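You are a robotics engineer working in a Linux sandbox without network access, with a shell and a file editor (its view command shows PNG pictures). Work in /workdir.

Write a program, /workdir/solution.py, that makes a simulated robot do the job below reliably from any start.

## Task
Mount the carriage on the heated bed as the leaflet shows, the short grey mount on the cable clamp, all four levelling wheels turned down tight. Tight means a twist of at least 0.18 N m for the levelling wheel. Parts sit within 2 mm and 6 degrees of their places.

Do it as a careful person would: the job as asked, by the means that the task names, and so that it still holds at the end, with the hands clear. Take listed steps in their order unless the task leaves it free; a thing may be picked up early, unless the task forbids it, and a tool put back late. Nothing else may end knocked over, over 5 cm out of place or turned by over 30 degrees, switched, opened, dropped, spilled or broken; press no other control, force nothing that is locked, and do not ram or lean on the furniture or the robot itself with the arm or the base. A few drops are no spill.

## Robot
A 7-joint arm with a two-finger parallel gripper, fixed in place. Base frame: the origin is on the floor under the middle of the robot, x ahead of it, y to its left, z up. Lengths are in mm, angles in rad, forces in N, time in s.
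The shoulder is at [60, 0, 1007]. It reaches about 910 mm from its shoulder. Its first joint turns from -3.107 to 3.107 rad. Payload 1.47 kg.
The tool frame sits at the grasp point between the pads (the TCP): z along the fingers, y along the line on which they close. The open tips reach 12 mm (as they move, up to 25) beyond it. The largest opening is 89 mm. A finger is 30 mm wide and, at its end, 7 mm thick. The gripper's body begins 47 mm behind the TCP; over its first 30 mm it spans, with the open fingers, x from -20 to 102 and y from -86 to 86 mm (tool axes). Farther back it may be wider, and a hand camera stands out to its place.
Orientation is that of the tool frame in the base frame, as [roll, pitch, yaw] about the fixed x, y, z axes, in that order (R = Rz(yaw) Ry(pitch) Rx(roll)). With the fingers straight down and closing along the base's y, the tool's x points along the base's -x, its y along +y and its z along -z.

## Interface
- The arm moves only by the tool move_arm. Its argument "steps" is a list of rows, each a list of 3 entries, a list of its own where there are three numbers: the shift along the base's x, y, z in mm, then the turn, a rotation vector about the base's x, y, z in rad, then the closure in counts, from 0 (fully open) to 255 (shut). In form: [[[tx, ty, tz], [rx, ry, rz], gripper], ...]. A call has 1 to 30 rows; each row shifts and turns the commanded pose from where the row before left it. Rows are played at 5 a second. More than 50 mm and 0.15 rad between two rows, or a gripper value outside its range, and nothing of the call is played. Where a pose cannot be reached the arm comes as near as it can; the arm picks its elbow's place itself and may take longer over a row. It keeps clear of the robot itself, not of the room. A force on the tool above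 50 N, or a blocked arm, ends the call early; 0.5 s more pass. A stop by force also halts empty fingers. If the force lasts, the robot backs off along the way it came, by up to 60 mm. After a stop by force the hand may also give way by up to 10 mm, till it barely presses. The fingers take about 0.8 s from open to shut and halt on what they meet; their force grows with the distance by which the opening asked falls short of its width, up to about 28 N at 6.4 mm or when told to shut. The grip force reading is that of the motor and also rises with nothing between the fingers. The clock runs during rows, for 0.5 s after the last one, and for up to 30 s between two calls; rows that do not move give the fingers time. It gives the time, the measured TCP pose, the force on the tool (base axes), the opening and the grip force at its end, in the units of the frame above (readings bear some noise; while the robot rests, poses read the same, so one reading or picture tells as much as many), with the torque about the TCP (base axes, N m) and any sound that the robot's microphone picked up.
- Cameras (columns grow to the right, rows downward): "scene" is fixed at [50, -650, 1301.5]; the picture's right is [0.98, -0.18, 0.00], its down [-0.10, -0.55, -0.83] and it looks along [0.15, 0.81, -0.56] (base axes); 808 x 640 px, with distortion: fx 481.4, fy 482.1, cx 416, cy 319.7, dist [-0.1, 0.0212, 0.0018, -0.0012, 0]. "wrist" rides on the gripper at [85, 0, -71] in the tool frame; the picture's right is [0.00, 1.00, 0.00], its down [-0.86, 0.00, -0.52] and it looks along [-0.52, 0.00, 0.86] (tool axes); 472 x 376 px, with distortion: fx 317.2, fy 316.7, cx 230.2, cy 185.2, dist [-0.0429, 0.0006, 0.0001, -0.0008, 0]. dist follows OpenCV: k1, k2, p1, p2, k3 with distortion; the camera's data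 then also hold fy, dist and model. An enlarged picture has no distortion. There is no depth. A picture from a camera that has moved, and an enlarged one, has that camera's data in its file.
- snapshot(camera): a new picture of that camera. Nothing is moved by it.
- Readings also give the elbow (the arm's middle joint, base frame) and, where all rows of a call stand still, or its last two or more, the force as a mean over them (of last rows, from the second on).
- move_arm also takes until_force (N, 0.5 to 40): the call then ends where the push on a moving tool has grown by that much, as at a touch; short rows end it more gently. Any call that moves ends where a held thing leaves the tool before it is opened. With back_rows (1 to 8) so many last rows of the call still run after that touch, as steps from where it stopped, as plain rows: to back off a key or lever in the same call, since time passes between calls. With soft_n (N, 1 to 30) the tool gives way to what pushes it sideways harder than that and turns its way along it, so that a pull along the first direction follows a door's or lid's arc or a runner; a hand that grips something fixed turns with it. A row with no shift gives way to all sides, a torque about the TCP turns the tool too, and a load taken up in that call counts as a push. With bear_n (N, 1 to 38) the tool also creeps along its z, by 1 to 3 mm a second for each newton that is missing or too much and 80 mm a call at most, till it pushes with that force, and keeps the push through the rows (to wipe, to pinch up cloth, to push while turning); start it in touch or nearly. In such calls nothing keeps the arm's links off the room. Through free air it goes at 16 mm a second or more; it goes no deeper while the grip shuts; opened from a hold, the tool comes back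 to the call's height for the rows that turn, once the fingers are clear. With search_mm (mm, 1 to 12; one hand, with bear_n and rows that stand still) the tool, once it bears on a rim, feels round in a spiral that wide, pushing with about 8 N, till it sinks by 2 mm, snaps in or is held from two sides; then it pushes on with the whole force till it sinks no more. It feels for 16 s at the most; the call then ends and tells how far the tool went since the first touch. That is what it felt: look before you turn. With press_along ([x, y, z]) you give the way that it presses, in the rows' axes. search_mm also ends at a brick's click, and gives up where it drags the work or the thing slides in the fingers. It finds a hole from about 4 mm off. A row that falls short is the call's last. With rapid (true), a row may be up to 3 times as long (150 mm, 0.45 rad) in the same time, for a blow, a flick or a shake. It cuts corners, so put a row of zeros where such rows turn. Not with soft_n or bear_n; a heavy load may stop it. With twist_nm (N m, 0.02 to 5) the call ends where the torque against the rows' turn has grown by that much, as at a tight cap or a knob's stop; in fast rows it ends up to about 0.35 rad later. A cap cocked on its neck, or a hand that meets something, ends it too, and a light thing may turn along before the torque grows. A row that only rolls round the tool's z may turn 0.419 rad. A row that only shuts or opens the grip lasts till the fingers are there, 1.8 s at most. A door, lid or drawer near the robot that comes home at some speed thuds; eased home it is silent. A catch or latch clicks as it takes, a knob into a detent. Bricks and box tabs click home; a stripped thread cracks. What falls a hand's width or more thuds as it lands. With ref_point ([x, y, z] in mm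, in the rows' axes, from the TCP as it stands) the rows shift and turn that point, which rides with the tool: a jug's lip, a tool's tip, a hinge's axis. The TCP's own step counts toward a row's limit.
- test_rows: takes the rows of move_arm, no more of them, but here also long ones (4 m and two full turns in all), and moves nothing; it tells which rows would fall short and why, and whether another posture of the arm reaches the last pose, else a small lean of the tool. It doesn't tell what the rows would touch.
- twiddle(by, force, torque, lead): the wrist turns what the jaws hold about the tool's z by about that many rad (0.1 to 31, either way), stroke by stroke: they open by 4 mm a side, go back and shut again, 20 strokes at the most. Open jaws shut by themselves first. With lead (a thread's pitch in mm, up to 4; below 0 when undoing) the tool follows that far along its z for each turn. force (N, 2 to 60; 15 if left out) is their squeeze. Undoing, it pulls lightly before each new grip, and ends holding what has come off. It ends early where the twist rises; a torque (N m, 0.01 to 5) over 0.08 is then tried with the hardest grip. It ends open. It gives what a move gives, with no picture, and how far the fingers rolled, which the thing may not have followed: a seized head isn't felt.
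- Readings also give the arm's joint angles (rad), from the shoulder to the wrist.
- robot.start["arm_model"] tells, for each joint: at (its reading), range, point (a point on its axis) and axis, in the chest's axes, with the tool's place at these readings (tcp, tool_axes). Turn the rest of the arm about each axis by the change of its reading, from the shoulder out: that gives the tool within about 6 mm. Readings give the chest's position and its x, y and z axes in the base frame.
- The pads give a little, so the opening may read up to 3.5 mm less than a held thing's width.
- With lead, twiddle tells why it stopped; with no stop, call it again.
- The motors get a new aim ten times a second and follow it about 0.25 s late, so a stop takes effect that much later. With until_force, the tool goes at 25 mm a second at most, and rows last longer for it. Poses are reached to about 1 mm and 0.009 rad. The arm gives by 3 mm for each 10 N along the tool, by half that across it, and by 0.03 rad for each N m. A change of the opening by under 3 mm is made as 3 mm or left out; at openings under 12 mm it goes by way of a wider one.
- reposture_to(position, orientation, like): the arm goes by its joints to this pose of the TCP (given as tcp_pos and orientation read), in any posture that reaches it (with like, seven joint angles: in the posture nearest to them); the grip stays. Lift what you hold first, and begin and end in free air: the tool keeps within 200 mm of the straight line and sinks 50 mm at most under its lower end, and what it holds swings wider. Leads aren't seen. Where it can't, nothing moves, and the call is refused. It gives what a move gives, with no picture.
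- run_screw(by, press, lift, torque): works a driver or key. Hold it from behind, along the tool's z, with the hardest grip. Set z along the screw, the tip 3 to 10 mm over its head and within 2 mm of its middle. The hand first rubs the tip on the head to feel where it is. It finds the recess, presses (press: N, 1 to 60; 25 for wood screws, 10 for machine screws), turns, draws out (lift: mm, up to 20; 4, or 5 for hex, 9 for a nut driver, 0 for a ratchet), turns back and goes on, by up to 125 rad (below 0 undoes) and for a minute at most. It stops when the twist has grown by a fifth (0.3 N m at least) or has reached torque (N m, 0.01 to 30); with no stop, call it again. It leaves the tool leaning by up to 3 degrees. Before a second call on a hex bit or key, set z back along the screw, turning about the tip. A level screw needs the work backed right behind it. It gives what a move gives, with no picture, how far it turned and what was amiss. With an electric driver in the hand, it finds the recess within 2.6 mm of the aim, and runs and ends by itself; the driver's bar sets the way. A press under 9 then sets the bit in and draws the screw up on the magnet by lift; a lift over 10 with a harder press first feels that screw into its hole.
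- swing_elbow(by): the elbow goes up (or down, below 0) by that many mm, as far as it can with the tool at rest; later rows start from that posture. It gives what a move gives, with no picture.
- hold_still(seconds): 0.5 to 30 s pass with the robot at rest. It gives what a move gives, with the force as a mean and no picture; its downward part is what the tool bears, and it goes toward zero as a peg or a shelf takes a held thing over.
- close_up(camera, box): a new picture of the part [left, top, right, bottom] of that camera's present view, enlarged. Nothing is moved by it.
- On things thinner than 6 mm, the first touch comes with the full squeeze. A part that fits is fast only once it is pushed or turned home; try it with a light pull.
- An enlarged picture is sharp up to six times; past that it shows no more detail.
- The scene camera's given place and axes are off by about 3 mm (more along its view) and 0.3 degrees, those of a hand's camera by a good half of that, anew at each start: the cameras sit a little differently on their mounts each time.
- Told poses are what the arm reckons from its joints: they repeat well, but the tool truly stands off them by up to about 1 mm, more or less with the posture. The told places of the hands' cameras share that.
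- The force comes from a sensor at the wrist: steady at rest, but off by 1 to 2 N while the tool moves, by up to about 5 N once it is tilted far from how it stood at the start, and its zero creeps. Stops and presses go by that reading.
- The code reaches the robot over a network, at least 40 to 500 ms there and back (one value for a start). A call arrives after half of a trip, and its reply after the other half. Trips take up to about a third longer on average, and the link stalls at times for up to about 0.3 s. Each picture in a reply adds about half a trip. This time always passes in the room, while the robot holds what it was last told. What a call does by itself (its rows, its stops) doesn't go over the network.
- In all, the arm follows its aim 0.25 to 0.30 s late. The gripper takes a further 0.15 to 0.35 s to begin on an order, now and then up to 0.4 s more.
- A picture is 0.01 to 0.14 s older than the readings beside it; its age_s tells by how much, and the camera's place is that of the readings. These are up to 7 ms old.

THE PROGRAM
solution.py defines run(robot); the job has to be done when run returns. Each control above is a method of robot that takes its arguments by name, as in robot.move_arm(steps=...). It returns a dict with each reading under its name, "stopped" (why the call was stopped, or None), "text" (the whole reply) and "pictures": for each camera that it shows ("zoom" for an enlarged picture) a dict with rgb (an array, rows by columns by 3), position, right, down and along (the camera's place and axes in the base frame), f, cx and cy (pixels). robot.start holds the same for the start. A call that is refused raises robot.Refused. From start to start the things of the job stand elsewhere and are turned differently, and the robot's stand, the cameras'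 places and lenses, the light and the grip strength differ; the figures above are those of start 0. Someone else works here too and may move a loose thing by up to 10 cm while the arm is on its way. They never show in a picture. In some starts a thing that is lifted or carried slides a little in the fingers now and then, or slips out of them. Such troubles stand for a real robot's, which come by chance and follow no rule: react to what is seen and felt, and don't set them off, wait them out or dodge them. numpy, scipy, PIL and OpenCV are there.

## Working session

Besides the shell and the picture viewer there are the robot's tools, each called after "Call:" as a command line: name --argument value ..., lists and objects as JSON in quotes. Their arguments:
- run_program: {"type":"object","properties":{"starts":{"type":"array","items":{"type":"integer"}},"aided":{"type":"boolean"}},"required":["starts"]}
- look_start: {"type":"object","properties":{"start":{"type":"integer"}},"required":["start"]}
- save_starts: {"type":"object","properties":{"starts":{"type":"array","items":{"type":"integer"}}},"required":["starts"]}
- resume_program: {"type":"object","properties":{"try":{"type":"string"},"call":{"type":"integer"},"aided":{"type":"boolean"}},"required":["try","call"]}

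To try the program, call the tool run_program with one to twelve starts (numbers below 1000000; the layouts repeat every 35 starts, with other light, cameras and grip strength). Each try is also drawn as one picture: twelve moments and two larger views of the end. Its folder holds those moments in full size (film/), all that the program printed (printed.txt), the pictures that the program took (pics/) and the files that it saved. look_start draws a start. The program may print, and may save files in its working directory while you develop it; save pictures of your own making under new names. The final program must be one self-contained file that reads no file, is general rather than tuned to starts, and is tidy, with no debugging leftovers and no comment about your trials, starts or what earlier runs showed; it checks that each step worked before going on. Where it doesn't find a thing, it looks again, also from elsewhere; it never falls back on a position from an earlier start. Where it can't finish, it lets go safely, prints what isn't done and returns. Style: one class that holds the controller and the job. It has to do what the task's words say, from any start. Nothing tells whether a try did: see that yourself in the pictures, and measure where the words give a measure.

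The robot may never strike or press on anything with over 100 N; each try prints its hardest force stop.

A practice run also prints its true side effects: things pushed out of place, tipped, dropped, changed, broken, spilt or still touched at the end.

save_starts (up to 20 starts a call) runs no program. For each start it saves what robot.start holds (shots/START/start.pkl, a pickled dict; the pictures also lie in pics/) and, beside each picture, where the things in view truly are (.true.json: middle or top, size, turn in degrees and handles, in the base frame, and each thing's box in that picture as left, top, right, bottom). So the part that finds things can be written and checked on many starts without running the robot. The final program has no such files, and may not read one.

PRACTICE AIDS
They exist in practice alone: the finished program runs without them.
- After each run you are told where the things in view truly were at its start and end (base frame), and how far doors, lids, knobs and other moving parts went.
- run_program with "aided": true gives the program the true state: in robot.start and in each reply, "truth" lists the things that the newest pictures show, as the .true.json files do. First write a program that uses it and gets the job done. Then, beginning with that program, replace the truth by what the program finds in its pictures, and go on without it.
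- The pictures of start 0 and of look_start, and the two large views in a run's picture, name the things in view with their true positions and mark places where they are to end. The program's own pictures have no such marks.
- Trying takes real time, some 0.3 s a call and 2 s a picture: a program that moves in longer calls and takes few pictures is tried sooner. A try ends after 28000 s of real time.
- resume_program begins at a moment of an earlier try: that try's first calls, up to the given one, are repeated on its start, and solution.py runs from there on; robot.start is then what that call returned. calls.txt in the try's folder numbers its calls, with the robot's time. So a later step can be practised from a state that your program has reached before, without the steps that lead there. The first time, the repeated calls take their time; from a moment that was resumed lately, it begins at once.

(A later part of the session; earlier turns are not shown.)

```bash
cd /workdir; sed -n 1,420p src/c_job.py
```

```text
# ---------------------------------------------------------------- the robot and its job

CARRIAGE_SEAT = np.array([0.0, 0, 18])
STEPS = [(CLAMP, SCREWS[0]), (SHORT_MOUNT, SCREWS[0] + (0, 0, 3)), *[(TALL_MOUNT, screw) for screw in SCREWS[1:]],
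         (CARRIAGE, CARRIAGE_SEAT), *[(WHEEL, screw + (0, 0, 21)) for screw in SCREWS]]
TIGHT = 0.18            # N m
STARTED = 4.5           # the height over its seat of a wheel whose thread has just taken
SEATED = 3.8            # the greatest height, as one picture measures it, of a part that is down on its seat
SURE = 0.76             # the merit of a fit that needs no second look
CRAMPED = -7.0          # the least ease of a pose that the arm still goes to
FULL_OPENING = 88.8
SHUT = 255
STILL = (np.zeros(3), np.zeros(3))
BENCH_HEIGHT = 750.0    # that of any workbench, roughly; it only serves to lay the first pictures flat
STROKE_END = 2.5        # the angle of the last joint at which a stroke ends
ARM_LENGTH, WRIST_BEHIND, WRIST_ASIDE = 648.8, 246.8, 76.0
FLAT = (4, 4, 0.3, 1e-4, 1e-4, 0.15)       # how far a fit may shift and turn a part that lies flat
PROPPED = (3, 3, 3, 0.08, 0.08, 0.1)
MAP_HALF, MAP_STEP = 510.0, 3.0
LOOKOUT = 290.0         # the height over the bed from which the bench is looked over


def stroke_step(lean):
    """The turn of one row: a plain roll of the hand may be faster than a leaning hand's turn."""
    return 0.14 if lean else 0.4


class BedAssembler:
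    """The arm's controller and the job. A step that goes wrong raises RuntimeError and is tried anew."""

    def __init__(self, robot):
        self.robot = robot
        self.troubles = (RuntimeError, ValueError, cv2.error, robot.Refused)
        self.state = robot.start
        self.closure = 0
        self.shoulder = np.add(robot.start["chest position"], robot.start["arm_model"]["point"][1])
        self.wrist = view_of(robot.start["pictures"]["wrist"])
        self.camera = inv(self.tool) @ self.wrist.eye
        self.bed = self.wood = self.leaflet = None
        self.placed = []        # mounted parts, with their poses on the bed
        self.sighted = []       # places where loose parts seem to lie, the likeliest first
        self.map_centre = self.cells = None
        self.clutter = np.ones((int(2 * MAP_HALF / MAP_STEP),) * 2, bool)
        self.failed_grips = []
        self.held = self.grasp = self.held_width = self.release_lean = None

    # ------------------------------------------------------------ arm

    @property
    def tool(self):
        return frame(self.state["tcp_pos"], Rotation.from_euler("xyz", self.state["orientation"]).as_rotvec())

    @property
    def bench(self):
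        return self.bed[2, 3] - BENCH_BELOW_BED

    @property
    def assembly(self):
        return [] if self.bed is None else [(BED, self.bed)] + [(thing, self.bed @ seat) for thing, seat in self.placed]

    def play(self, rows, **guards):
        """Plays (shift, turn) rows; tells whether a guard stopped them."""
        steps = [[list(map(float, shift)), list(map(float, turn)), self.closure] for shift, turn in rows]
        for first in range(0, len(steps), 30):
            self.state = self.robot.move_arm(steps=steps[first:first + 30], **guards)
            if self.held and self.state["opening"] < self.held_width - 4:
                raise RuntimeError(f"the {self.held.name} slipped out of the fingers")
            if self.state["stopped"]:
                if not guards:
                    raise RuntimeError(self.state["stopped"])
                return True
        return False

    def set_opening(self, opening):
        closure = int(np.clip(round((FULL_OPENING - opening) / 0.35), 0, SHUT)) if opening else SHUT
        if closure != self.closure:
            self.closure = closure
            self.play([STILL] * 3)

    def bearing(self, place):
        return np.arctan2(place[1] - self.shoulder[1], place[0] - self.shoulder[0])

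    def radius(self, place):
        return length((place - self.shoulder)[..., :2])

    def wrist_at(self, pose):
        """The way from the shoulder to the wrist at this tool pose."""
        behind = carry(pose, (0, 0, -WRIST_BEHIND)) - self.shoulder
        aside = behind - pose[:3, 2] * (behind @ pose[:3, 2])
        return behind - WRIST_ASIDE * aside / length(aside)

    def spare_reach(self, pose):
        """How much farther the arm could stretch at this tool pose."""
        return ARM_LENGTH - length(self.wrist_at(pose))

    def wrist_bend(self, pose):
        """The angle between the forearm and the fingers; near 0 the wrist may flip over."""
        wrist = self.wrist_at(pose)
        elbow = 0.24 + 0.85 * np.arccos(min(1.0, length(wrist) / ARM_LENGTH))
        slope = np.arctan2(-wrist[2], length(wrist[:2])) + elbow
        return np.arccos(pose[:3, 2] @ np.r_[np.cos(slope) * wrist[:2] / length(wrist[:2]), -np.sin(slope)])

    def in_reach(self, pose):
        """The pose, shifted along its bearing if it is too far or too near."""
        outward = (pose[:3, 3] - self.shoulder) * (1, 1, 0) / self.radius(pose[:3, 3])
        pose = frame(outward * max(0.0, 290 - self.radius(pose[:3, 3]))) @ pose
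        while self.spare_reach(pose) < 15 and self.radius(pose[:3, 3]) > 300:
            pose = frame(-5 * outward) @ pose
        return pose

    def last_joint(self, pose):
        """The angle of the last joint at this pose, with the elbow up."""
        return wrap(np.pi + self.bearing(pose[:3, 3]) - yaw_of(pose))

    def path(self, start, goal, step=40.0):
        """Poses on the straight way to a goal; the hand turns the way that its last joint allows."""
        spin = (wrap(self.bearing(goal[:3, 3]) - self.bearing(start[:3, 3]))
                + self.last_joint(start) - self.last_joint(goal))
        if length(turn_between(start, goal)) < 0.1 and length(goal[:2, 3] - start[:2, 3]) < 30:
            spin = wrap(spin)
        tilt, shift = turn_between(level((0, 0, 0), spin) @ start, goal), goal[:3, 3] - start[:3, 3]
        count = int(max(length(shift) / step, (abs(spin) + length(tilt)) / 0.14)) + 1
        poses = []
        for share in np.linspace(0, 1, count + 1):
            pose = level((0, 0, 0), (share - 1) * spin) @ frame(turn=share * tilt) @ level((0, 0, 0), spin) @ start
            pose[:3, 3] = start[:3, 3] + share * shift
            poses.append(pose)
        return poses

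    def follow(self, poses, rest=2, **guards):
        rows = [(b[:3, 3] - a[:3, 3], turn_between(a, b)) for a, b in zip(poses, poses[1:])]
        return self.play(rows + [STILL] * rest, **guards)

    def move(self, goal, step=40.0, rest=2, **guards):
        return self.follow(self.path(self.tool, goal, step), rest, **guards)

    def settle(self, goal, points, within):
        """Nudges the hand until these points of the tool frame stand over their goals."""
        for _ in range(8):
            errors = carry(goal, points) - carry(self.tool, points)
            if length(errors[:, :2]).max() < within:
                break
            turn = turn_between(self.tool, goal) * (length(turn_between(self.tool, goal)) > 0.006)
            shift = errors.mean(0) - np.cross(turn, carry(self.tool, points).mean(0) - self.tool[:3, 3])
            self.play([(0.5 * shift, 0.6 * turn), STILL])
            within += 0.05

    def headroom(self, pose):
        """How far the hand keeps from the leaflet at this pose."""
        if self.leaflet is None:
            return np.inf
        foot, half = self.leaflet
        points = hand_points(max(self.state["opening"], WHEEL.width + 12))
        if self.held:
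            points = np.vstack([points, carry(self.grasp, self.held.hull)])
        x, y, z = carry(inv(foot) @ pose, points).T
        return np.max([z * LEAFLET_LEAN - y, np.abs(x) - half, z - LEAFLET_HEIGHT], 0).min()

    def route(self, goal):
        """Poses that lead to a goal over everything that stands on the bench, and round the leaflet."""
        points = [(x, y, 26) for x in (-15, 15) for y in (-25, 25)]
        if self.held:
            points = np.vstack([points, carry(self.grasp, self.held.hull)])
        ends = [self.tool, goal, upright(self.tool), upright(goal)]
        hang = max(np.max(-np.asarray(points) @ pose[2, :3]) for pose in ends)
        safe = self.bed[2, 3] + (55 if any(thing is CARRIAGE for thing, _ in self.placed) else 43) + hang
        start, end = (lifted(pose, max(0.0, safe - pose[2, 3])) for pose in (self.tool, goal))
        routes = [[], [upright(start), upright(end)]]
        for way in (-30, -80):
            hub = carry(self.bed, (0, way, max(start[2, 3], end[2, 3]) - self.bed[2, 3]))
            first, last = (frame(hub - pose[:3, 3]) @ pose for pose in (start, end))
            routes += [[first, last], [upright(first), upright(last)], [upright(start), upright(last)],
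                       [upright(first), upright(end)]]

        def margin(pose):
            return min(self.headroom(pose), 10 * self.spare_reach(pose), 15 + 15 * self.wrist_bend(pose))

        enough, paths = min(20.0, margin(self.tool) - 1, margin(goal) - 1), []
        for between in routes:
            stops = [self.tool, start, *between, end, goal]
            poses = stops[:1] + [pose for a, b in zip(stops, stops[1:]) if not np.allclose(a, b, atol=1e-3)
                                 for pose in self.path(a, b, 25.0 if self.held else 40.0)[1:]]
            paths.append((min(map(margin, poses)), poses))
            if paths[-1][0] >= enough:
                break
        return max(paths, key=lambda entry: entry[0])[1]

    def travel(self, goal):
        self.follow(self.route(goal))
        if length(self.tool[:3, 3] - goal[:3, 3]) > 6 or length(turn_between(self.tool, goal)) > 0.06:
            raise RuntimeError("the arm fell short of its goal")

    def reposture(self, goal):
        """Goes to a pose in free air and arrives there with the elbow up."""
        place = goal[:3, 3]
        self.state = self.robot.reposture_to(
            position=place.tolist(), orientation=Rotation.from_matrix(goal[:3, :3]).as_euler("xyz").tolist(),
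            like=[float(self.bearing(place)), 0.0, 0.0, 1.9, 0.0, 1.2, float(self.last_joint(goal))])
        self.play([STILL] * 2)

    def parking(self):
        """A tool pose high between the robot and the bed."""
        way = (self.bed[:3, 3] - self.shoulder)[:2]
        place = np.r_[self.shoulder[:2] + 400 * way / length(way), self.bed[2, 3] + 200]
        return self.easiest(lambda yaw: hand(place, yaw))

    def restore_posture(self):
        """Undoes a sideways drift of the elbow or a flip of the wrist."""
        _, _, swivel, _, roll, bend, _ = self.state["joint angles"]
        if abs(swivel) > 0.7 or abs(roll) > 1.8 or bend < 0:
            goal = self.parking()
            self.follow(self.route(goal))
            if self.tool[2, 3] > goal[2, 3] - 60:
                self.reposture(goal)

    def ease(self, pose):
        """How comfortable a tool pose is, by the joints' limits, the reach and the leaflet."""
        joint = abs(self.last_joint(pose))
        return min((2.8 - joint) * 100, self.headroom(pose) - 8, (self.spare_reach(pose) - 8) * 10, 30.0)

    def easiest(self, pose_at, joint=None, bonus=lambda pose: 0.0):
        """The most comfortable pose_at(yaw), with the last joint near a given angle or else near its present one."""
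        joint = self.last_joint(self.tool) if joint is None else joint
        return max(map(pose_at, np.arange(0, 2 * np.pi, 0.1)),
                   key=lambda pose: self.ease(pose) - abs(self.last_joint(pose) - joint) + bonus(pose))

    def least_leaning(self, pose_at, **options):
        """The most upright pose_at(yaw, lean) that is comfortable, or else the least uncomfortable."""
        goals = [self.easiest(lambda yaw: pose_at(yaw, lean), **options) for lean in LEANS]
        return next((goal for goal in goals if self.ease(goal) > 5), max(goals, key=self.ease))

    def lean_for(self, place):
        """The least lean with which the fingers can work at a place of the bed."""
        place = carry(self.bed, place)
        poses = [grip_at(place + (0, 0, 12), self.bearing(place) + np.pi + 0.9, WHEEL.width, lean) for lean in LEANS]
        return next((lean for lean, pose in zip(LEANS, poses) if self.spare_reach(pose) > 8), LEANS[-1])

    # ------------------------------------------------------------ looking

    def look(self, points=None, margin=1.0):
        """A picture from the hand's camera, enlarged round these points if there are any."""
        self.wrist.eye = self.tool @ self.camera
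        if points is None:
            picture = self.robot.snapshot(camera="wrist")["pictures"]["wrist"]
        else:
            size, pixels = self.wrist.size, project(self.wrist, points)
            half = size * np.clip(((np.ptp(pixels, axis=0) * margin + 12) / size).max(), 1 / 6, 0.97) / 2
            middle = np.clip((pixels.min(0) + pixels.max(0)) / 2, half, size - half)
            limits = [int(value) for value in np.r_[middle - half, middle + half].round()]
            picture = self.robot.close_up(camera="wrist", box=limits)["pictures"]["zoom"]
        view = view_of(picture, [(finger_shape(self.state["opening"]), self.tool)] + self.assembly)
        view.eye = self.wrist.eye
        return view

    def viewpoint(self, place, yaw, distance, lean=0.0, above=0.0):
        """The tool pose from which the camera sees a place from that far, that much above the picture's middle."""
        pose = leaning(hand((0, 0, 0), yaw), lean)
        return frame(place - carry(pose @ self.camera, (0, -above, distance))) @ pose

    def face(self, place, distance, turn=0.0):
        """Aims the camera at a place, with the hand turned by about that much from how it stands."""
        joint = self.last_joint(self.tool) - np.copysign(turn, self.last_joint(self.tool))
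        self.travel(self.least_leaning(lambda yaw, lean: self.viewpoint(place, yaw, distance, lean, 22), joint=joint))

    def find_bed(self):
        """Finds the bed from the start's pictures, else from further places round the robot."""
        start, pictures = self.tool, self.robot.start["pictures"]
        views = [view_of(pictures["scene"]), view_of(pictures["wrist"], [(finger_shape(self.state["opening"]), start)])]
        high = max(start[2, 3], self.shoulder[2] + 40)
        self.set_opening(12)
        for sweep in (0.0, -0.6, 0.6, -1.2, 1.2, -1.8):
            for rough, _ in [guess for view in views for guess in spot_beds(view, BENCH_HEIGHT)[:2]]:
                if self.confirm_bed(rough[:3, 3], high):
                    return
            bearing = self.bearing(start[:3, 3]) + sweep
            place = np.r_[self.shoulder[:2] + 400 * np.array([np.cos(bearing), np.sin(bearing)]), high + 60]
            self.reposture(hand(place, bearing - 0.5))
            views = [self.look(), view_of(self.robot.snapshot(camera="scene")["pictures"]["scene"])]
        raise RuntimeError("the heated bed was not found")

    def confirm_bed(self, place, high):
        if not 300 < self.radius(place) < 850:
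            return False
        goal = self.viewpoint(place, self.bearing(place) - 0.7, 250)
        self.reposture(self.in_reach(lifted(goal, high - goal[2, 3])))
        view = self.look()
        for _, bed in spot_beds(view, place[2])[:2]:
            bed, _ = fit(view, BED, bed, (20, 20, 20, 1e-4, 1e-4, 0.2), (14, 9, 6, 4, 3))
            close = self.look(carry(bed, BED.hull))
            bed, quality = fit(close, BED, bed, (9, 9, 9, 1e-4, 1e-4, 0.1), (5, 3, 2, 1.5))
            bed = turn_by_mark(close, bed)
            if quality > 0.5 and bed is not None:
                self.bed, self.wood = bed, wood_tone(view.rgb)
                self.map_centre = bed[:3, 3] - (0, 0, BENCH_BELOW_BED)
                return True
        return False

    def survey(self, offset=(0, 0)):
        """Looks over the bench from above, on to its ends, and notes where loose parts seem to lie."""
        self.set_opening(12)
        facing, views = yaw_of(self.bed) + np.pi / 2, []
        for x, y in ((130, -150), (130, 60), (-170, 60), (-170, -150)):
            place = carry(self.bed, (x + offset[0], y + offset[1], LOOKOUT))
            self.travel(self.in_reach(hand(place, min(facing, self.bearing(place) - 0.4))))
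            views.append(self.look())
        self.leaflet = self.leaflet or spot_leaflet(views, self.bed, self.wood)
        for _ in range(6):
            goal = self.next_lookout(views)
            if goal is None:
                break
            self.travel(goal)
            views.append(self.look())
        entries = []
        for view in views:
            self.map_bench(view)
            for thing in (CLAMP, SHORT_MOUNT, TALL_MOUNT, CARRIAGE, WHEEL):
                for place, _, merit in spot_parts(view, thing, self.wood, self.bench):
                    doubt = 0.7 * self.near_bed(place, 0) + max(0.0, length(place - self.map_centre) - 360) / 150
                    if self.within_range(place):
                        entries.append((merit - doubt, thing, place))
        self.sighted = [entry[1:] for entry in sorted(entries, key=lambda entry: -entry[0])]
        self.log("survey", len(views), [(round(float(m), 2), t.name[:5], *p[:2].round().astype(int).tolist()) for m, t, p in sorted(entries, key=lambda entry: -entry[0])])

    def next_lookout(self, views):
        """The tool pose that shows most of the bench that these views leave out; None if little is left."""
        seen = bare = False
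        for view in views:
            rgb, clear, cells = plan_view(view, level(self.map_centre), MAP_HALF, MAP_STEP)
            clear &= in_view(view, cells, 15) & (length(cells - view.eye[:3, 3]) < 650)
            seen, bare = seen | clear, bare | clear & colours(rgb, self.wood)["wood"]
        unseen = grown(opened(bare, 9), 75 / MAP_STEP) & ~seen & ~self.near_bed(cells, 15) & self.within_range(cells)
        cells = cells[opened(unseen, 5)]

        def gain(pose):
            x, y, _ = carry(inv(pose), cells).T
            return np.sum((np.abs(x + 55) < 115) & (np.abs(y) < 220)) * MAP_STEP ** 2 * (self.ease(pose) > 5)

        goal = max((self.in_reach(hand(carry(self.bed, (x, y, LOOKOUT)), yaw)) for x in range(-260, 240, 120)
                    for y in (-170, -55, 60) for yaw in np.arange(12) * np.pi / 6), key=gain)
        self.log("lookout", gain(goal), carry(inv(self.bed), goal[:3, 3]), len(cells) * 9)
        return goal if gain(goal) > 1500 else None

    def map_bench(self, view, taken=()):
        """Notes where the bench is not bare in a view, leaving out the (shape, pose) pairs that are taken off it."""
        rgb, seen, self.cells = plan_view(view, level(self.map_centre), MAP_HALF, MAP_STEP)
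        gone = sample(silhouette(view, taken, grow=3).astype(np.float32), project(view, self.cells)) > 0
        self.clutter[seen | gone] = opened(~colours(rgb, self.wood)["wood"] & seen & ~gone, 3)[seen | gone]

    def near_bed(self, place, margin):
        return np.abs(carry(inv(self.bed), place)[..., :2]).max(-1) < BOARD + margin

    def within_range(self, place):
        """Whether a loose part could lie there: near the bed, within reach and not behind the leaflet."""
        near = (self.radius(place) < 880) & (length(place - self.map_centre) < MAP_HALF)
        if self.leaflet is None:
            return near
        x, y, _ = np.moveaxis(carry(inv(self.leaflet[0]), place), -1, 0)
        return near & ((y < 5) | (np.abs(x) > self.leaflet[1] + np.maximum(0.0, y)))

    def calibrate(self):
        """Measures the bed and the camera's mount from four sides, and their height by a light touch."""
        views, middle = [], self.bed[:3, 3]
        for side in (0.5, 2.0, 3.6, 5.4):
            goal = self.viewpoint(middle, self.bearing(middle) - side, 230)
            self.travel(self.in_reach(lifted(goal, max(0.0, 20 - self.headroom(goal)) / LEAFLET_LEAN)))
            for corner in rim(BED.solids[0], 1):
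                views.append(self.look(carry(self.bed, 0.9 * corner + 22 * circle(8))))
        self.bed, mount = calibrate(views, self.bed)
        self.camera = self.camera @ mount
        self.set_opening(8)
        place = self.bed[:3, 3] + (0, 0, finger_reach(8))
        touch = self.easiest(lambda yaw: hand(place, yaw))
        self.travel(lifted(touch, 10))
        if not self.move(lifted(touch, -8), 1.5, 0, until_force=2.5):
            raise RuntimeError("the bed is not where the pictures show it")
        self.play([STILL] * 2)
        error = self.tool[2, 3] - place[2]
        self.bed = lifted(self.bed, error)
        self.camera = frame((0, 0, -error)) @ self.camera
        self.log("bed", self.bed[:3, 3], yaw_of(self.bed), "camera", self.camera[:3, 3], mount[:3, 3], error)

    def track_bed(self, place, cover):
        """Measures the bed anew round one of its places, as it has some play in its holder.

        The cover is the (shape, pose) pair of the part in hand or on that place.
        """
        view = self.look(carry(self.bed, place * (1, 1, 0) + (70 if place[0] else 130) * circle(8)))
        view.screens = [screen for screen in view.screens if screen[0] is not BED] + [cover]
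        spread = (2, 2, 0.05, 1e-4, 1e-4, 0.02)
        bed, quality = fit(view, BED, self.bed, spread)
        if quality < 0.9:
            poses = [self.bed @ frame((x, y, 0)) for x in (-3, 0, 3) for y in (-3, 0, 3)]
            bed, quality = best_fit(view, BED, poses, spread)
        self.log("track", carry(bed, place) - carry(self.bed, place), float(yaw_of(bed)) * 57.3, quality)
        if quality > 0.65:
            self.bed = level(bed[:3, 3], yaw_of(bed))

    def is_threaded(self, thing, pose):
        x, y, z = (carry(inv(self.bed), pose[:3, 3]) - SCREWS).T
        return thing is WHEEL and np.any((np.hypot(x, y) < 5) & (z < SCREW_TOP - 1))

    def sunk(self, thing, pose):
        """The share of a part that would lie inside the bench or the bed at this pose."""
        points = carry(pose, thing.points)
        return np.mean(points[:, 2] < surface_under(self.assembly[:1], points, self.bench) - 3)

    def floors_under(self, view, thing, patch):
        """The heights at which the part that shows as a patch may be lying."""
        rises = np.arange(60)
        ray = np.array([on_plane(view, middle_of(patch), self.bench + thing.middle[2] + rise) for rise in rises])
        heights = surface_under(self.assembly, ray, self.bench)
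        floors = {self.bench, *heights[np.abs(heights - self.bench - rises) < 4]}
        if self.near_bed(ray[10], 50 if thing is CARRIAGE else 0):
            floors |= {self.bed[2, 3] + rise for rise in ((0, 18, SCREW_TOP) if thing is CARRIAGE else (0,))}
        return floors

    def measure(self, wide, thing, patch):
        """The pose of the loose part that shows as a patch in a wide view, and how sure that is."""
```

```bash
cd /workdir; sed -n 420,700p src/c_job.py
```

```text
        """The pose of the loose part that shows as a patch in a wide view, and how sure that is."""
        floors = self.floors_under(wide, thing, patch)
        trials = [trial for floor in floors for trial in resting_poses(wide, thing, patch, floor)]
        trials.sort(key=lambda trial: -trial[0])
        if trials[0][0] < 0.4:
            return None, 0.0
        close = self.look(carry(trials[0][1], thing.hull), 1.6)
        poses = [pose for score, pose in trials if score > trials[0][0] - 0.25]

        def merit(entry):
            pose, quality = entry
            return quality + 0.04 * (lean_of(pose) < 0.01) - 0.06 * (not lies_flat(pose)) - self.sunk(thing, pose)

        def laid_flat(pose):
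            return best_fit(close, thing, phases_of(thing, pose), FLAT, spans=(4, 3, 2, 1.2, 0.7, 0.7))

        found = [laid_flat(pose) for pose in poses]
        if max(map(merit, found)) < SURE or len(floors) > 1:
            found += sift(close, thing, poses[:4] + propped_poses(wide, thing, patch, poses[:5], floors))
            pose, _ = max(found, key=merit)
            if lean_of(pose) < 0.08:
                places = [on_plane(close, project(close, pose[:3, 3]), floor) for floor in floors]
                found += [laid_flat(level(place, yaw_of(pose))) for place in places]
        best = max(found, key=merit)
        pose = best[0]
        share = colour_share(close, thing, pose, self.wood)
        self.log("measure", thing.name, pose[:3, 3], "lean", lean_of(pose), "q", merit(best), "share", share, "score", trials[0][0])
        if share < 0.55 or self.is_threaded(thing, pose):
            return None, 0.0
        return flipped(thing, pose) if thing.smooth and lean_of(pose) > np.pi / 2 else pose, merit(best)

    def inspect(self, thing, place):
        """Looks for a loose part at a place, from further sides while in doubt; gives its pose or None."""
        self.set_opening(FULL_OPENING if thing is CARRIAGE else 12)
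        found = [(0.7 if thing.colour == "grey" else 0.62, None, None)]
        for turn in (0.0, 2.0, 1.2):
            self.face(place, 270 if thing is CARRIAGE else 210, turn)
            wide = self.look()
            blind = np.pad(silhouette(wide, wide.screens[:1])[1:-1, 1:-1], 1, constant_values=True)
            spots = [spot for spot in spot_parts(wide, thing, self.wood, self.bench)
                     if self.within_range(spot[0]) and length(spot[0] - place) < 170]
            for spot, patch, _ in sorted(spots, key=lambda spot: length(spot[0] - place) - 60 * spot[2])[:3]:
                pose, merit = self.measure(wide, thing, patch)
                covered = (grown(patch, 3) & blind).any()
                found.append((merit - 0.1 * covered + 0.06 * (thing is CARRIAGE), pose, wide))
                if merit > 0.55 or not turn and (covered or self.near_bed(spot, 30)):
                    place = spot
                    break
            else:
                break
            if found[-1][0] > SURE:
                break
        _, pose, wide = max(found, key=lambda entry: entry[0])
        if pose is not None:
            self.map_bench(wide, [(thing, pose)])
        return pose

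    def locate(self, thing):
        """Brings the camera over a loose part of this kind and gives its pose."""
        self.set_opening(12)
        self.restore_posture()
        for offset in ((-70, 40), (80, -40), (-30, -60), (0, 0), None):
            for _ in range(8):
                place = next((place for kind, place in self.sighted if kind is thing), None)
                if place is None:
                    break
                self.sighted = [(kind, at) for kind, at in self.sighted if kind is not thing or length(at - place) > 18]
                pose = self.inspect(thing, place)
                if pose is not None:
                    middle = carry(pose, thing.middle)
                    others = [(kind, at) for kind, at in self.sighted if length(at - middle) > 18]
                    self.sighted = [(thing, middle)] + others
                    if length(middle - place) > 40:
                        self.sighted.append((thing, place))
                    return pose
            if offset is not None:
                self.survey(offset)
        raise LookupError(f"no loose {thing.name} was found")

    def height_on(self, thing, place):
        """How far above its seat a part sits on its screws; infinite if it is not seen there."""
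        self.track_bed(place, (thing, self.bed @ frame(place)))
        seat, clear = self.bed @ frame(place), SCREW_TOP - place[2]
        view = self.look(np.vstack([carry(lifted(seat, rise), thing.hull) for rise in (0, clear / 2)]), 1.2)
        poses = [pose for rise in np.arange(0, clear, 3) for pose in phases_of(thing, lifted(seat, rise))]
        pose, quality = best_fit(view, thing, poses, (1.5, 1.5, 3, 0.01, 0.01, 0.1))
        offset = carry(inv(seat), pose[:3, 3])
        share = colour_share(view, thing, pose, self.wood)
        self.log("height", thing.name, offset, turn_between(seat, pose), quality, share)
        good = quality > 0.5 and share > 0.55 and length(offset[:2]) < 3 and lean_of(pose) < 0.08
        return offset[2] if good else np.inf

    # ------------------------------------------------------------ handling

    def obstacles(self, thing, pose, clutter=13.0):
        """The floor of a part, and points on top of all that stands round it; unknown things count as that high."""
        distance = length((self.cells - carry(pose, thing.middle))[..., :2])
        near = (distance > 6) & (distance < 140)
        points, floor = self.cells[near], carry(pose, thing.hull)[:, 2].min()
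        unknown = self.bench + clutter * self.clutter[near]
        points[:, 2] = np.maximum(surface_under(self.assembly, points, self.bench), unknown)
        return floor, points[points[:, 2] > floor + 2.5]

    def choose_grip(self, thing, pose, lean):
        """The best grip on a part, if possible one with the given lean with which it can be mounted."""
        everything, known = self.obstacles(thing, pose), self.obstacles(thing, pose, 0.0)

        def merit(grip):
            ease = self.ease(grip.goal)
            if ease < CRAMPED:
                return ease - 200
            gap = min(room(grip.goal, grip.width + 10, everything), 8.0)
            grip.blocked = gap < 2 and room(grip.goal, grip.width + 6.5, known) < -0.5
            again = sum(abs(grip.goal[:3, 1] @ failed[:3, 1]) > 0.92 and length((grip.goal - failed)[:3, 3]) < 4
                        for failed in self.failed_grips)
            turn = abs(self.last_joint(grip.goal) - self.last_joint(self.tool))
            cost = grip.cost + 0.3 * turn + 45 * grip.blocked + 12 * again
            return min(ease, 4 * ease, 10 + 2.5 * gap) + 0.1 * ease - cost

        if lean_of(pose) > 0.55 and thing is not CARRIAGE:
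            kinds = [righting_grips(thing, pose)]
        else:
            kinds = [holding_grips(thing, pose, trial) for trial in dict.fromkeys((lean, *LEANS))]
        best = []
        for grips in kinds + [makeshift_grips(sum(kinds, []) + plain_grips(thing, pose))]:
            best.append(max(grips, key=merit))
            if merit(best[-1]) > 5:
                break
        return max(best, key=merit)

    def pick(self, thing, lean):
        """Takes a loose part; tells whether it is held as it is to be mounted, with this lean."""
        pose = self.locate(thing)
        grip = self.choose_grip(thing, pose, lean)
        if self.ease(grip.goal) < CRAMPED or grip.blocked or len(self.failed_grips) > 2:
            self.failed_grips = []
            return self.drag(thing, pose)
        spread = FLAT if lies_flat(pose) else PROPPED
        roomy = room(grip.goal, grip.width + 12, self.obstacles(thing, pose)) > 2
        self.set_opening(grip.width + (12 if roomy else 6.5))
        self.travel(grip.goal @ frame((0, 0, -75 if thing is CARRIAGE else -35)))
        seen, quality = fit(self.look(carry(pose, thing.hull), 1.4), thing, pose, spread)
        self.log("again", seen[:3, 3] - pose[:3, 3], quality, "headroom", self.headroom(grip.goal), "lean", grip.lean, grip.width, "cost", grip.cost, "room", room(grip.goal, grip.width + 6.5, self.obstacles(thing, pose)), room(grip.goal, grip.width + 6.5, self.obstacles(thing, pose, 0.0)))
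        if quality < 0.45:
            raise RuntimeError(f"the {thing.name} is no longer where it was")
        shift = frame(carry(seen, thing.middle) - carry(pose, thing.middle))
        goal = (shift if thing.round else seen @ inv(pose)) @ grip.goal
        above = goal @ frame((0, 0, -2 * thing.middle[2] - 3 - 22 * np.sin(lean_of(pose)) * (thing is WHEEL)))
        self.move(above, rest=0)
        self.settle(above, np.array([[0, 0, 25.0]]), 0.7)
        self.failed_grips.append(goal)
        self.move(frame(goal[:3, 3] - above[:3, 3]) @ self.tool, 4, 0, until_force=4)
        short = (goal - self.tool)[:3, 3] @ goal[:3, 2]
        if short > 6.5:
            raise RuntimeError(f"the fingers met something on their way to the {thing.name}")
        self.set_opening(0)
        self.log("gripped", self.state["opening"], "short", short)
        if not -4.5 < self.state["opening"] - grip.width < 2.5:
            raise RuntimeError(f"the fingers missed the {thing.name}")
        view = self.look(carry(seen, thing.hull), 1.4)
        pose, quality = fit(view, thing, seen, spread)
        if quality < 0.5:
            pose, quality = sift(view, thing, phases_of(thing, seen))[0]
        self.log("in hand", (inv(self.tool) @ pose)[:3, 3], quality)
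        if quality < 0.4:
            raise RuntimeError(f"the {thing.name} is not seen in the fingers")
        self.failed_grips.pop()
        self.sighted.pop(0)
        self.held, self.grasp, self.held_width = thing, inv(self.tool) @ pose, self.state["opening"]
        self.release_lean = grip.lean
        self.draw_clear()
        return grip.lean == lean and grip.cost == 0 and short < 3 and lean_of(pose) < 0.01

    def drag(self, thing, pose):
        """Lays the shut fingers on a part that cannot be gripped and draws it to where there is more room."""
        middle, obstacles = carry(pose, thing.middle), self.obstacles(thing, pose)
        top = np.r_[middle[:2], carry(pose, thing.hull)[:, 2].max()]
        goal = self.least_leaning(lambda yaw, lean: grip_at(top, yaw, 0, lean),
                                  bonus=lambda goal: 3 * min(room(goal, 0, obstacles), 5.0))
        if self.ease(goal) < CRAMPED:
            self.sighted.append(self.sighted.pop(0))
            raise RuntimeError(f"the {thing.name} lies where the hand cannot get at it")
        offsets = np.vstack([middle - obstacles[1], 99 * (middle - self.bed[:3, 3])]) * (1, 1, 0)
        away = (offsets / length(offsets)[:, None] ** 4).sum(0)
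        if lean_of(goal) < np.pi - 0.1:
            away = (self.shoulder - middle) * (1, 1, 0)
        self.log("shove", away / length(away), self.ease(goal), np.pi - lean_of(goal))
        self.set_opening(0)
        self.travel(lifted(goal, 8))
        if self.move(lifted(goal, -thing.middle[2]), 2, 0, until_force=3):
            self.play([(2.5 * away / length(away), np.zeros(3))] * 10, bear_n=3.0, press_along=[0, 0, -1])
        self.move(lifted(self.tool, 30), 10)

    def draw_clear(self):
        """Draws a part that was taken from under the carriage's edge out sideways."""
        points = carry(self.tool @ self.grasp, self.held.points)
        roof = [(thing, pose) for thing, pose in self.assembly if thing is CARRIAGE]
        for shift in [reach * way for reach in (0, 6, 12, 20, 30) for way in circle(12)]:
            if surface_under(roof, points + 0.8 * shift, self.bench).max() < points[:, 2].max() + 2:
                break
        if shift.any():
            self.move(lifted(self.tool, 3), 3, 1)
            self.move(frame(shift) @ self.tool, 3, until_force=6)

    def check_grasp(self):
        """Measures the held part anew, since it may have slid in the fingers; gives the view."""
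        thing, axes = self.held, self.tool[:3, :3]
        pose = self.tool @ self.grasp
        view = self.look(carry(pose, thing.hull), 1.7)
        seen, quality = fit(view, thing, pose, (1, 1, 0.1, 0.003, 0.003, 0.02), axes=axes)
        moved = length(carry(seen, thing.hull) - carry(pose, thing.hull)).max()
        self.log("grasp", self.state["opening"], "moved", moved, quality)
        if moved > 0.5 or quality < 0.6:
            middle = carry(pose, thing.middle)
            poses = [frame(middle + axes @ (x, 0, z), axes @ (0, tilt, 0)) @ frame(-middle) @ pose
                     for x in (-4, 0, 4) for z in (-2, 2, 6) for tilt in (-0.25, 0, 0.25)]
            seen, quality = best_fit(view, thing, poses + [pose], (6, 0.5, 6, 0.01, 0.3, 0.2), axes=axes)
            seen, quality = best_fit(view, thing, phases_of(thing, seen), (3, 0.5, 3, 0.01, 0.1, 0.1), axes=axes)
            self.log("SLID", axes.T @ (seen[:3, 3] - pose[:3, 3]), axes.T @ turn_between(pose, seen), quality)
        if quality < 0.45:
            raise RuntimeError(f"the {thing.name} is not seen in the fingers")
        self.grasp = inv(self.tool) @ seen
        return view

    def aim(self, thing, seat):
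        """The tool pose that brings the held part to its seat."""
        def pose_at(yaw):
            return seat @ level((0, 0, 0), yaw) @ inv(self.grasp)

        if thing is WHEEL:
            return self.easiest(pose_at, -STROKE_END)
        if thing.round:
            obstacles = self.obstacles(thing, seat)
            return self.easiest(pose_at, bonus=lambda goal: 3 * min(room(goal, thing.width + 9, obstacles), 3.0))
        return max(map(pose_at, (0, np.pi) if thing is CARRIAGE else (0,)),
                   key=lambda goal: self.ease(goal) - abs(self.last_joint(goal) - self.last_joint(self.tool)))

    def put(self, thing, place):
        """Threads the held part on its screws, lowers it as far as it goes and lets go of it."""
        clear = SCREW_TOP - place[2]
        hover = clear + (28 if thing is WHEEL else 14)
        seat = inv(self.bed) @ self.aim(thing, self.bed @ frame(place)) @ self.grasp
        self.travel(lifted(self.bed @ seat @ inv(self.grasp), hover))
        for nudge in ((0, 0), (0, 0), (1.3, 0), (-1.3, 0), (0, 1.3), (0, -1.3), (2.6, 0), (-2.6, 0)):
            view, slack = self.check_grasp(), self.state["force"][2]
            self.track_bed(place, (thing, self.tool @ self.grasp))
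            target = self.bed @ seat
            if thing.round:
                view.screens = [view.screens[0], (thing, self.tool @ self.grasp)]
                screw = self.bed @ frame(place * (1, 1, 0))
                seen, quality = fit(view, SCREW, screw, (1, 1, 0.05, 1e-4, 1e-4, 1e-4), (1.5, 1, 0.6, 0.4))
                self.log("screw", (seen - screw)[:3, 3], quality)
                if quality > 0.7:
                    target = frame((seen - screw)[:3, 3]) @ target
            goal = target @ inv(self.grasp) @ frame((*nudge, 0))
            if abs(np.pi - lean_of(goal) - self.release_lean) > 0.3:
                raise RuntimeError(f"the {thing.name} has tipped in the fingers")
            if self.move(lifted(goal, clear + 3), 5, 0, until_force=6):
                if (self.tool @ self.grasp)[2, 3] > self.bed[2, 3] + SCREW_TOP + 6:
                    raise RuntimeError(f"something is in the way of the {thing.name}")
            self.settle(lifted(goal, clear + 3), carry(self.grasp, thing.holes), 0.4)
            self.log("settled", (self.tool @ self.grasp - goal @ self.grasp)[:3, 3])
            self.move(lifted(self.tool, goal[2, 3] - 1.5 - self.tool[2, 3]), 2, 0, until_force=5)
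            self.log("lowered", self.tool[:3, 3] - goal[:3, 3], self.state["force"], bool(self.state["stopped"]))
            if thing is WHEEL and self.start_thread(target, slack):
                return
            if thing is not WHEEL and self.slide_home(goal, clear):
                self.let_go()
                return self.move(lifted(self.tool, 75 if thing is CARRIAGE else 35))
            self.move(lifted(goal, hover))
        raise RuntimeError(f"the {thing.name} does not go on its screw")

    def slide_home(self, goal, clear):
        """Helps a part that has caught on its way down the screws; tells whether it may be let go."""
        if self.tool[2, 3] - goal[2, 3] > clear - 5:
            self.play([STILL] * 5, bear_n=5.0, search_mm=2.5, press_along=[0, 0, -1])
            self.log("searched", self.tool[:3, 3] - goal[:3, 3], self.state["force"], self.state["stopped"])
        return self.tool[2, 3] - goal[2, 3] < (clear - 12 if self.held.round else 2.5)

    def let_go(self):
        self.held = None
```

```bash
cd /workdir; sed -n 700,950p src/c_job.py
```

```text
        self.held = None
        self.set_opening(self.state["opening"] + 9)

    def free_place(self):
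        """The tool pose that sets the held part down upright on a bare, handy place of the bench."""
        thing, lean = self.held, self.release_lean
        bare = ~self.clutter & ~self.near_bed(self.cells, 5)
        free = cv2.distanceTransform(bare.astype(np.uint8), cv2.DIST_L2, 3) * MAP_STEP
        body = np.vstack([carry(self.grasp, thing.points[::6]), hand_points(self.held_width + 9),
                          finger_shape(self.held_width + 9).hull])
        places = self.cells[::6, ::6][free[::6, ::6] > 15]
        goals = []
        for place in places[np.abs(self.radius(places) - 520) < 160]:
            for turn in np.arange(-2.4, 2.5, 0.4):
                poses = [leaning(hand(place + (0, 0, 60), self.bearing(place) + np.pi + turn), share * lean)
                         for share in (0.4, 0.7, 1.0)]
                pose, bend = poses[-1], min(0.5, *map(self.wrist_bend, poses))
                pose[:3, 3] = 0
                pose = frame(place - carry(pose @ self.grasp, thing.middle)) @ pose
                points = carry(pose, body)
                lowest = points[:, 2].min()
                low = points[points[:, 2] < lowest + 20 + 40 * lean]
                gap = sample(free, ((low - self.map_centre)[None, :, :2] + MAP_HALF) / MAP_STEP).min()
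                way = length(place - self.tool[:3, 3])
                merit = min(gap, 25.0) - 0.02 * way - 6 * (way < 60) - abs(turn) + 30 * bend
                goals.append((merit, lifted(pose, self.bench - lowest)))
        if not goals:
            raise RuntimeError("there is no bare place on the bench")
        goals = sorted(goals, key=lambda entry: -entry[0])[:600]
        _, goal = max(goals, key=lambda entry: entry[0] + self.ease(entry[1]) + min(self.headroom(entry[1]), 90) / 6)
        self.log("free place", goal[:3, 3], self.ease(goal))
        return goal

    def set_down(self):
        goal = self.free_place()
        self.clutter |= length((self.cells - goal[:3, 3])[..., :2]) < 25
        self.travel(lifted(goal, 20))
        self.move(lifted(goal, -3), 2, 0, until_force=3)
        self.sighted.insert(0, (self.held, carry(self.tool @ self.grasp, self.held.middle)))
        self.let_go()
        self.move(self.tool @ frame((0, 0, -35)), 10)

    # ------------------------------------------------------------ wheels

    def turn_about(self, centre, angle, step, rest=2, **guards):
        """Turns the hand clockwise about an upright axis while it follows the thread."""
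        turns = np.linspace(0, angle, int(abs(angle) / step) + 2)
        return self.follow([lifted(turned(self.tool, centre, turn), -PITCH * turn / (2 * np.pi)) for turn in turns],
                           rest, **guards)

    def sweep(self, centre, way):
        """How far the hand can turn about an upright axis, clockwise (way 1) or back (way -1)."""
        angles = np.arange(0, max(0.0, STROKE_END - way * self.last_joint(self.tool)) + 0.01, 0.1)
        poses = [turned(self.tool, centre, way * angle) for angle in angles]
        margins = np.array([min(self.headroom(pose) - 8, self.spare_reach(pose) - 6) for pose in poses])
        return angles[np.cumprod(margins > min(0.0, margins[0] - 0.5)).sum() - 1]

    def start_thread(self, seat, slack):
        """Turns the held wheel on to its screw under a light push; tells whether it took.

        In doubt, it is tried with a light pull; slack is the upward force that is read in free air.
        """
        centre = seat[:3, 3]
        self.turn_about(centre, self.sweep(centre, 1), 0.14, bear_n=3.0, twist_nm=0.12)
        self.play([STILL] * 2)
        depth = self.bed[2, 3] + SCREW_TOP - (self.tool @ self.grasp)[2, 3]
        self.log("thread", self.last_joint(self.tool), "depth", depth, self.state["force"], self.state["ft_torque"])
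        if depth < 2.5:
            self.move(lifted(self.tool, 4.5), 1.5, 3)
            self.log("pull", self.state["force"], slack)
            if self.state["force"][2] > slack - 1.5:
                self.turn_about(centre, -self.sweep(centre, -1), 0.14)
                return False
            self.move(lifted(self.tool, -4), 1.5)
        self.held = None
        return True

    def wheel_grip(self, wheel, yaw, lean):
        return grip_at(wheel[:3, 3] + (0, 0, 5), yaw, WHEEL.width, lean)

    def regrip_wheel(self, place, height, lean):
        """Lets go of a wheel on its screw, turns back and takes it anew; gives its pose."""
        self.set_opening(WHEEL.width + 9)
        seat = self.bed @ frame(place)
        goal = self.wheel_grip(lifted(seat, height), yaw_of(self.tool), lean)
        angle = self.sweep(seat[:3, 3], -1)
        back = [turned(goal, seat[:3, 3], -turn) for turn in np.linspace(0, angle, int(angle / stroke_step(lean)) + 2)]
        self.follow(self.path(self.tool, goal, 8) + back[1:])
        view = self.look(carry(lifted(seat, height), WHEEL.hull), 1.3)
        pose, quality = best_fit(view, WHEEL, phases_of(WHEEL, lifted(seat, height)), (2, 2, 2, 0.02, 0.02, 0.1))
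        self.log("wheel", pose[:3, 3] - seat[:3, 3], lean_of(pose), quality, np.array(self.state["joint angles"]))
        if quality < 0.5 or lean_of(pose) > 0.1:
            raise RuntimeError("the levelling wheel does not sit on its screw")
        self.bed = frame((pose - seat)[:3, 3] * (1, 1, 0)) @ self.bed
        self.settle(self.wheel_grip(pose, yaw_of(self.tool), lean), np.array([[0, 0, 24.0]]), 0.7)
        self.set_opening(0)
        if abs(self.state["opening"] - WHEEL.width) > 3:
            raise RuntimeError("the fingers missed the levelling wheel")
        return pose

    def pull_tight(self, centre, twists):
        """Turns on in small steps, noting the twists, until they have been well over what is asked for a while.

        The twist rises and falls as the pads ride over the wheel's teeth, so no single reading is trusted.
        """
        while self.sweep(centre, 1) > 0.05:
            self.turn_about(centre, 0.1, 0.06, 1)
            twists.append(self.state["ft_torque"][2])
            if np.clip(np.array(twists) - TIGHT, 0, 0.12).sum() > 0.85:
                self.log("TIGHT", np.array(twists))
                return True
            if len(twists) > 6 and max(twists[-6:]) < 0.06:
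                break
        self.log("not yet tight", np.array(twists))
        return False

    def tighten(self, place, height, lean):
        """Turns a wheel that sits on its screw down, stroke by stroke, until it is tight."""
        turned_by, twists = 0.0, []
        for _ in range(60):
            wheel = self.regrip_wheel(place, height, lean)
            centre, start = (wheel if lean else self.tool)[:3, 3], self.last_joint(self.tool)
            seated = max(twists[-6:], default=0.0) > 0.12
            if not seated:
                push = dict(step=0.14, bear_n=3.0) if height > STARTED else dict(step=stroke_step(lean))
                seated = self.turn_about(centre, self.sweep(centre, 1), twist_nm=0.1, **push)
            stroke = self.last_joint(self.tool) - start
            height = max(0.0, wheel[2, 3] - self.bed[2, 3] - place[2] - PITCH * stroke / (2 * np.pi))
            if (seated or self.state["ft_torque"][2] > 0.08) and self.pull_tight(centre, twists):
                self.set_opening(WHEEL.width + 9)
                return self.move(lifted(self.tool, 35))
            turned_by += max(stroke, 1.0)
            if turned_by > 24 * np.pi:
                break
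        raise RuntimeError("the levelling wheel does not get tight")

    # ------------------------------------------------------------ the job

    def recover(self):
        """Empties and frees the hand after a mishap."""
        thing, self.held = self.held, None
        self.play([STILL] * 4)
        if thing and self.state["opening"] > self.held_width - 4:
            self.held = thing
        elif thing:
            below = carry(self.tool @ self.grasp, thing.middle)
            self.sighted.insert(0, (thing, np.r_[below[:2], self.bench + thing.middle[2]]))
        elif self.closure == SHUT:
            self.let_go()
        self.move(lifted(self.tool, max(0.0, self.bed[2, 3] + 85 - self.tool[2, 3])), 20)
        self.restore_posture()
        if self.held:
            self.set_down()

    def attempt(self, thing, place, first):
        """One go at a step; a later one starts with a look at what is on the screws already."""
        height, lean = np.inf, self.lean_for(place) if thing.round else 0.0
        if not first and self.near_bed(self.tool[:3, 3], 40):
            self.face(carry(self.bed, place), 260 if thing is CARRIAGE else 190)
            height = self.height_on(thing, place)
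        if height > (np.ptp(WHEEL.hull[:, 2]) if thing is WHEEL else SEATED):
            for _ in range(8):
                if self.pick(thing, lean):
                    break
                if self.held:
                    self.set_down()
            else:
                raise RuntimeError(f"no good grip on the {thing.name} was had")
            self.put(thing, place)
            height = STARTED
        elif thing is WHEEL:
            self.set_opening(WHEEL.width + 9)
            above = self.bed @ frame(place + (0, 0, height + 15))
            self.travel(self.easiest(lambda yaw: self.wheel_grip(above, yaw, lean)))
        if thing is WHEEL:
            self.tighten(place, height, lean)
        if abs(self.height_on(thing, place)) > SEATED:
            self.sighted.insert(0, (thing, carry(self.bed, place + thing.middle)))
            raise RuntimeError(f"the {thing.name} is not down on its seat")

    def install(self, thing, place):
        self.failed_grips, troubled = [], False
        for _ in range(10):
            try:
                if troubled:
                    self.recover()
                self.attempt(thing, place, not troubled)
                return self.placed.append((thing, frame(place)))
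            except self.troubles as trouble:
                print(f"Trying again: {trouble}")
                troubled = True
        raise RuntimeError(f"the {thing.name} could not be mounted")

    def square_bed(self, home):
        """Tightening turns the bed within the play of its holder; this takes it back by the mounted carriage."""
        grips = holding_grips(CARRIAGE, self.bed @ frame(CARRIAGE_SEAT + (0, 0, 3)), 0.0)
        hold = inv(self.bed) @ max(grips, key=lambda grip: self.ease(grip.goal) - 10 * grip.cost).goal
        screws = carry(inv(hold), SCREWS)
        self.set_opening(FULL_OPENING)
        for within in (1.0, 1.2, 1.4, 1.8):
            self.travel(lifted(self.bed @ hold, 72))
            self.track_bed(CARRIAGE_SEAT, (CARRIAGE, self.bed @ frame(CARRIAGE_SEAT)))
            self.log("square", float(length(carry(self.bed, SCREWS) - carry(home, SCREWS)).max()), float(yaw_of(self.bed) - yaw_of(home)) * 57.3)
            if length(carry(self.bed, SCREWS) - carry(home, SCREWS)).max() < within:
                return
            self.move(lifted(self.bed @ hold, 22), rest=0)
            self.settle(lifted(self.bed @ hold, 22), screws, 0.7)
            if self.move(lifted(self.tool, -22), 4, 0, until_force=4):
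                raise RuntimeError("the fingers met something on their way to the mounted carriage")
            self.set_opening(0)
            self.settle(home @ hold, screws, 0.4)
            self.set_opening(FULL_OPENING)
            self.bed = home
        raise RuntimeError("the bed does not stay square in its holder")

    def withdraw(self):
        """Leaves the hand empty and clear of the work; what finds no better place is set down right below."""
        for last_resort in (False, False, True):
            try:
                if last_resort and self.held:
                    self.move(lifted(self.tool, self.bench - self.tool[2, 3]), 4, 0, until_force=3)
                    self.let_go()
                self.recover()
                return self.travel(self.parking())
            except self.troubles as trouble:
                print(f"While withdrawing: {trouble}")

    def log(self, *words):
        pass

    def run(self):
        try:
            self.find_bed()
            self.survey()
            self.calibrate()
            home = self.bed
            for thing, place in STEPS:
                self.install(thing, place)
            print("The carriage is mounted and all four wheels are tight.")
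            self.square_bed(home)
        except (*self.troubles, LookupError) as trouble:
            left = [f"mount the {thing.name}" for thing, _ in STEPS[len(self.placed):]] + ["square the bed"]
            print(f"Stopped: {trouble}. Still to do: {', '.join(left)}.")
        if self.bed is not None:
            self.withdraw()


def run(robot):
    BedAssembler(robot).run()
```

```bash
cd /workdir; ls runs | tail -30; for d in runs/032*; do echo $d; grep -h -E "square|Stopped" $d/log.txt; done 2>/dev/null | head -70; grep -n "def holding_grips" -A32 src/b_find.py; cat my/amb.py
```

```text
028_start53
028_start54
028_start55
029_start55
030_start23
030_start24
030_start25
030_start26
030_start27
030_start28
030_start29
030_start30
030_start31
030_start32
030_start33
030_start34
031_start25
031_start30
032_start56
032_start57
032_start58
032_start59
032_start60
032_start61
032_start62
032_start63
032_start64
032_start65
032_start66
032_start67
runs/032_start56
 973.0 #565 square 3.9 -2.12
 986.4 #575 square 1.2 0.12
runs/032_start57
 997.8 #596 square 4.03 -2.14
1011.1 #606 square 0.84 -0.11
runs/032_start58
1129.6 #631 square 3.43 -2.13
1143.2 #641 square 0.59 -0.1
runs/032_start59
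1039.9 #630 square 3.48 -2.1
1058.9 #644 square 1.63 0.48
1072.4 #654 square 0.72 0.04
runs/032_start60
1102.9 #650 square 3.31 -2.01
1117.5 #661 square 0.96 0.17
runs/032_start61
1038.0 #587 square 4.02 -2.27
1055.2 #600 square 1.48 0.27
1068.7 #610 square 0.0 0.0
runs/032_start62
1014.5 #554 square 3.6 -2.18
1027.2 #563 square 0.52 0.12
runs/032_start63
 915.3 #547 square 3.45 -2.13
 926.7 #556 square 1.19 0.08
runs/032_start64
 886.2 #536 square 3.54 -2.06
 904.3 #550 square 0.7 0.18
runs/032_start65
1212.1 #616 square 3.7 -2.18
1237.0 #631 square 0.85 0.08
runs/032_start66
1010.2 #578 square 3.26 -2.02
1026.5 #591 square 3.34 -0.26
Stopped: the arm fell short of its goal. Still to do: square the bed.
runs/032_start67
 887.7 #550 square 4.05 -2.2
 899.7 #559 square 0.51 -0.04
197:def holding_grips(thing, pose, lean):
198-    """The grips on a part that stands upright, or nearly so."""
199-    return [grip_of(pose @ grip_at(place, yaw, width, lean), width, lean, 30.0 * (width != thing.width))
200-            for place, yaw, width in thing.holds]
201-
202-
203-def righting_grips(thing, pose):
204-    """Grips that take a fallen part near a corner of the pads, so that leaning the hand raises its top."""
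205-    top, lean = pose[:3, 2], lean_of(pose)
206-    if not thing.round:
207-        across = np.cross(pose[:3, 0], (0, 0, 1))
208-        top = across * np.copysign(1, across @ top)
209-    turns = [0.0]
210-    if lean > 2.9 or thing.smooth and lean > 1.4:
211-        turns = np.arange(0, 2 * np.pi, 0.2) if thing is WHEEL else [0.0, np.pi]
212-    width = thing.width if thing.round else np.ptp(thing.hull[:, 0])
213-    side = 9.0 if thing is WHEEL and lean > 2.3 else -7.0
214-    middle = carry(pose, thing.middle)
215-    height = middle[2] - carry(pose, thing.hull)[:, 2].min()
216-    needed = np.clip(lean - RIGHTING_LEAN - 0.12, 0, 0.45 if thing is WHEEL else 0.15)
217-    grips = []
218-    for tilt in (0.0, 0.15, 0.3, 0.45):
219-        depth = min(8.0, (height - 1.2 - (15 - side) * np.sin(tilt)) / np.cos(tilt))
220-        release, cost = min(RIGHTING_LEAN, lean - tilt), 1 + 40 * abs(tilt - needed)
221-        grips += [grip_of(leaning(hand(middle, np.arctan2(-top[1], -top[0]) + turn), -tilt)
222-                          @ frame((-side, 0, depth - finger_reach(width))), width, release, cost) for turn in turns]
223-    return grips
224-
225-
226-def plain_grips(thing, pose):
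227-    """Grips across a part, however it lies, which serve to bring it to a better place."""
228-    points, yaws = carry(pose, thing.points), np.arange(0, 2 * np.pi, 0.1)
229-    middle = carry(pose, thing.middle)
from replay import *
import sys,io,contextlib
rows=[]
orig=S.BedAssembler.track_bed
def tb(self,place,cover):
    look=self.look; keep=[]
    self.look=lambda *a:(keep.append(look(*a)) or keep[-1])
    before=self.bed; orig(self,place,cover); del self.look
    v=keep[0]; sp=(2,2,.05,1e-4,1e-4,.02)
    p0,q0=S.fit(v,S.BED,before,sp)
    fs=[S.fit(v,S.BED,before@S.frame((x,y,0)),sp) for x in(-3,0,3) for y in(-3,0,3)]
    d=lambda p:S.length(S.carry(p,place)-S.carry(p0,place))
    o=max([(q,d(p)) for p,q in fs if d(p)>1.5],default=(0,0))
    rows.append((bool(place[0]),len(self.placed),round(q0,2),round(o[0],2),round(float(o[1]),1),round(float(max(q for p,q in fs)),2)))
S.BedAssembler.track_bed=tb
with contextlib.redirect_stdout(io.StringIO()):
    try: replay(sys.argv[1],10000)
    except Exception as e: rows.append((False,-1,0,0,0,str(e)[:40]))
c=[r for r in rows if r[0]]
print(sys.argv[1],'corner min q %.2f, min margin %.2f'%(min(r[2] for r in c),min(r[2]-r[3] for r in c)),'wide',[r[1:5] for r in rows if not r[0]])
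```

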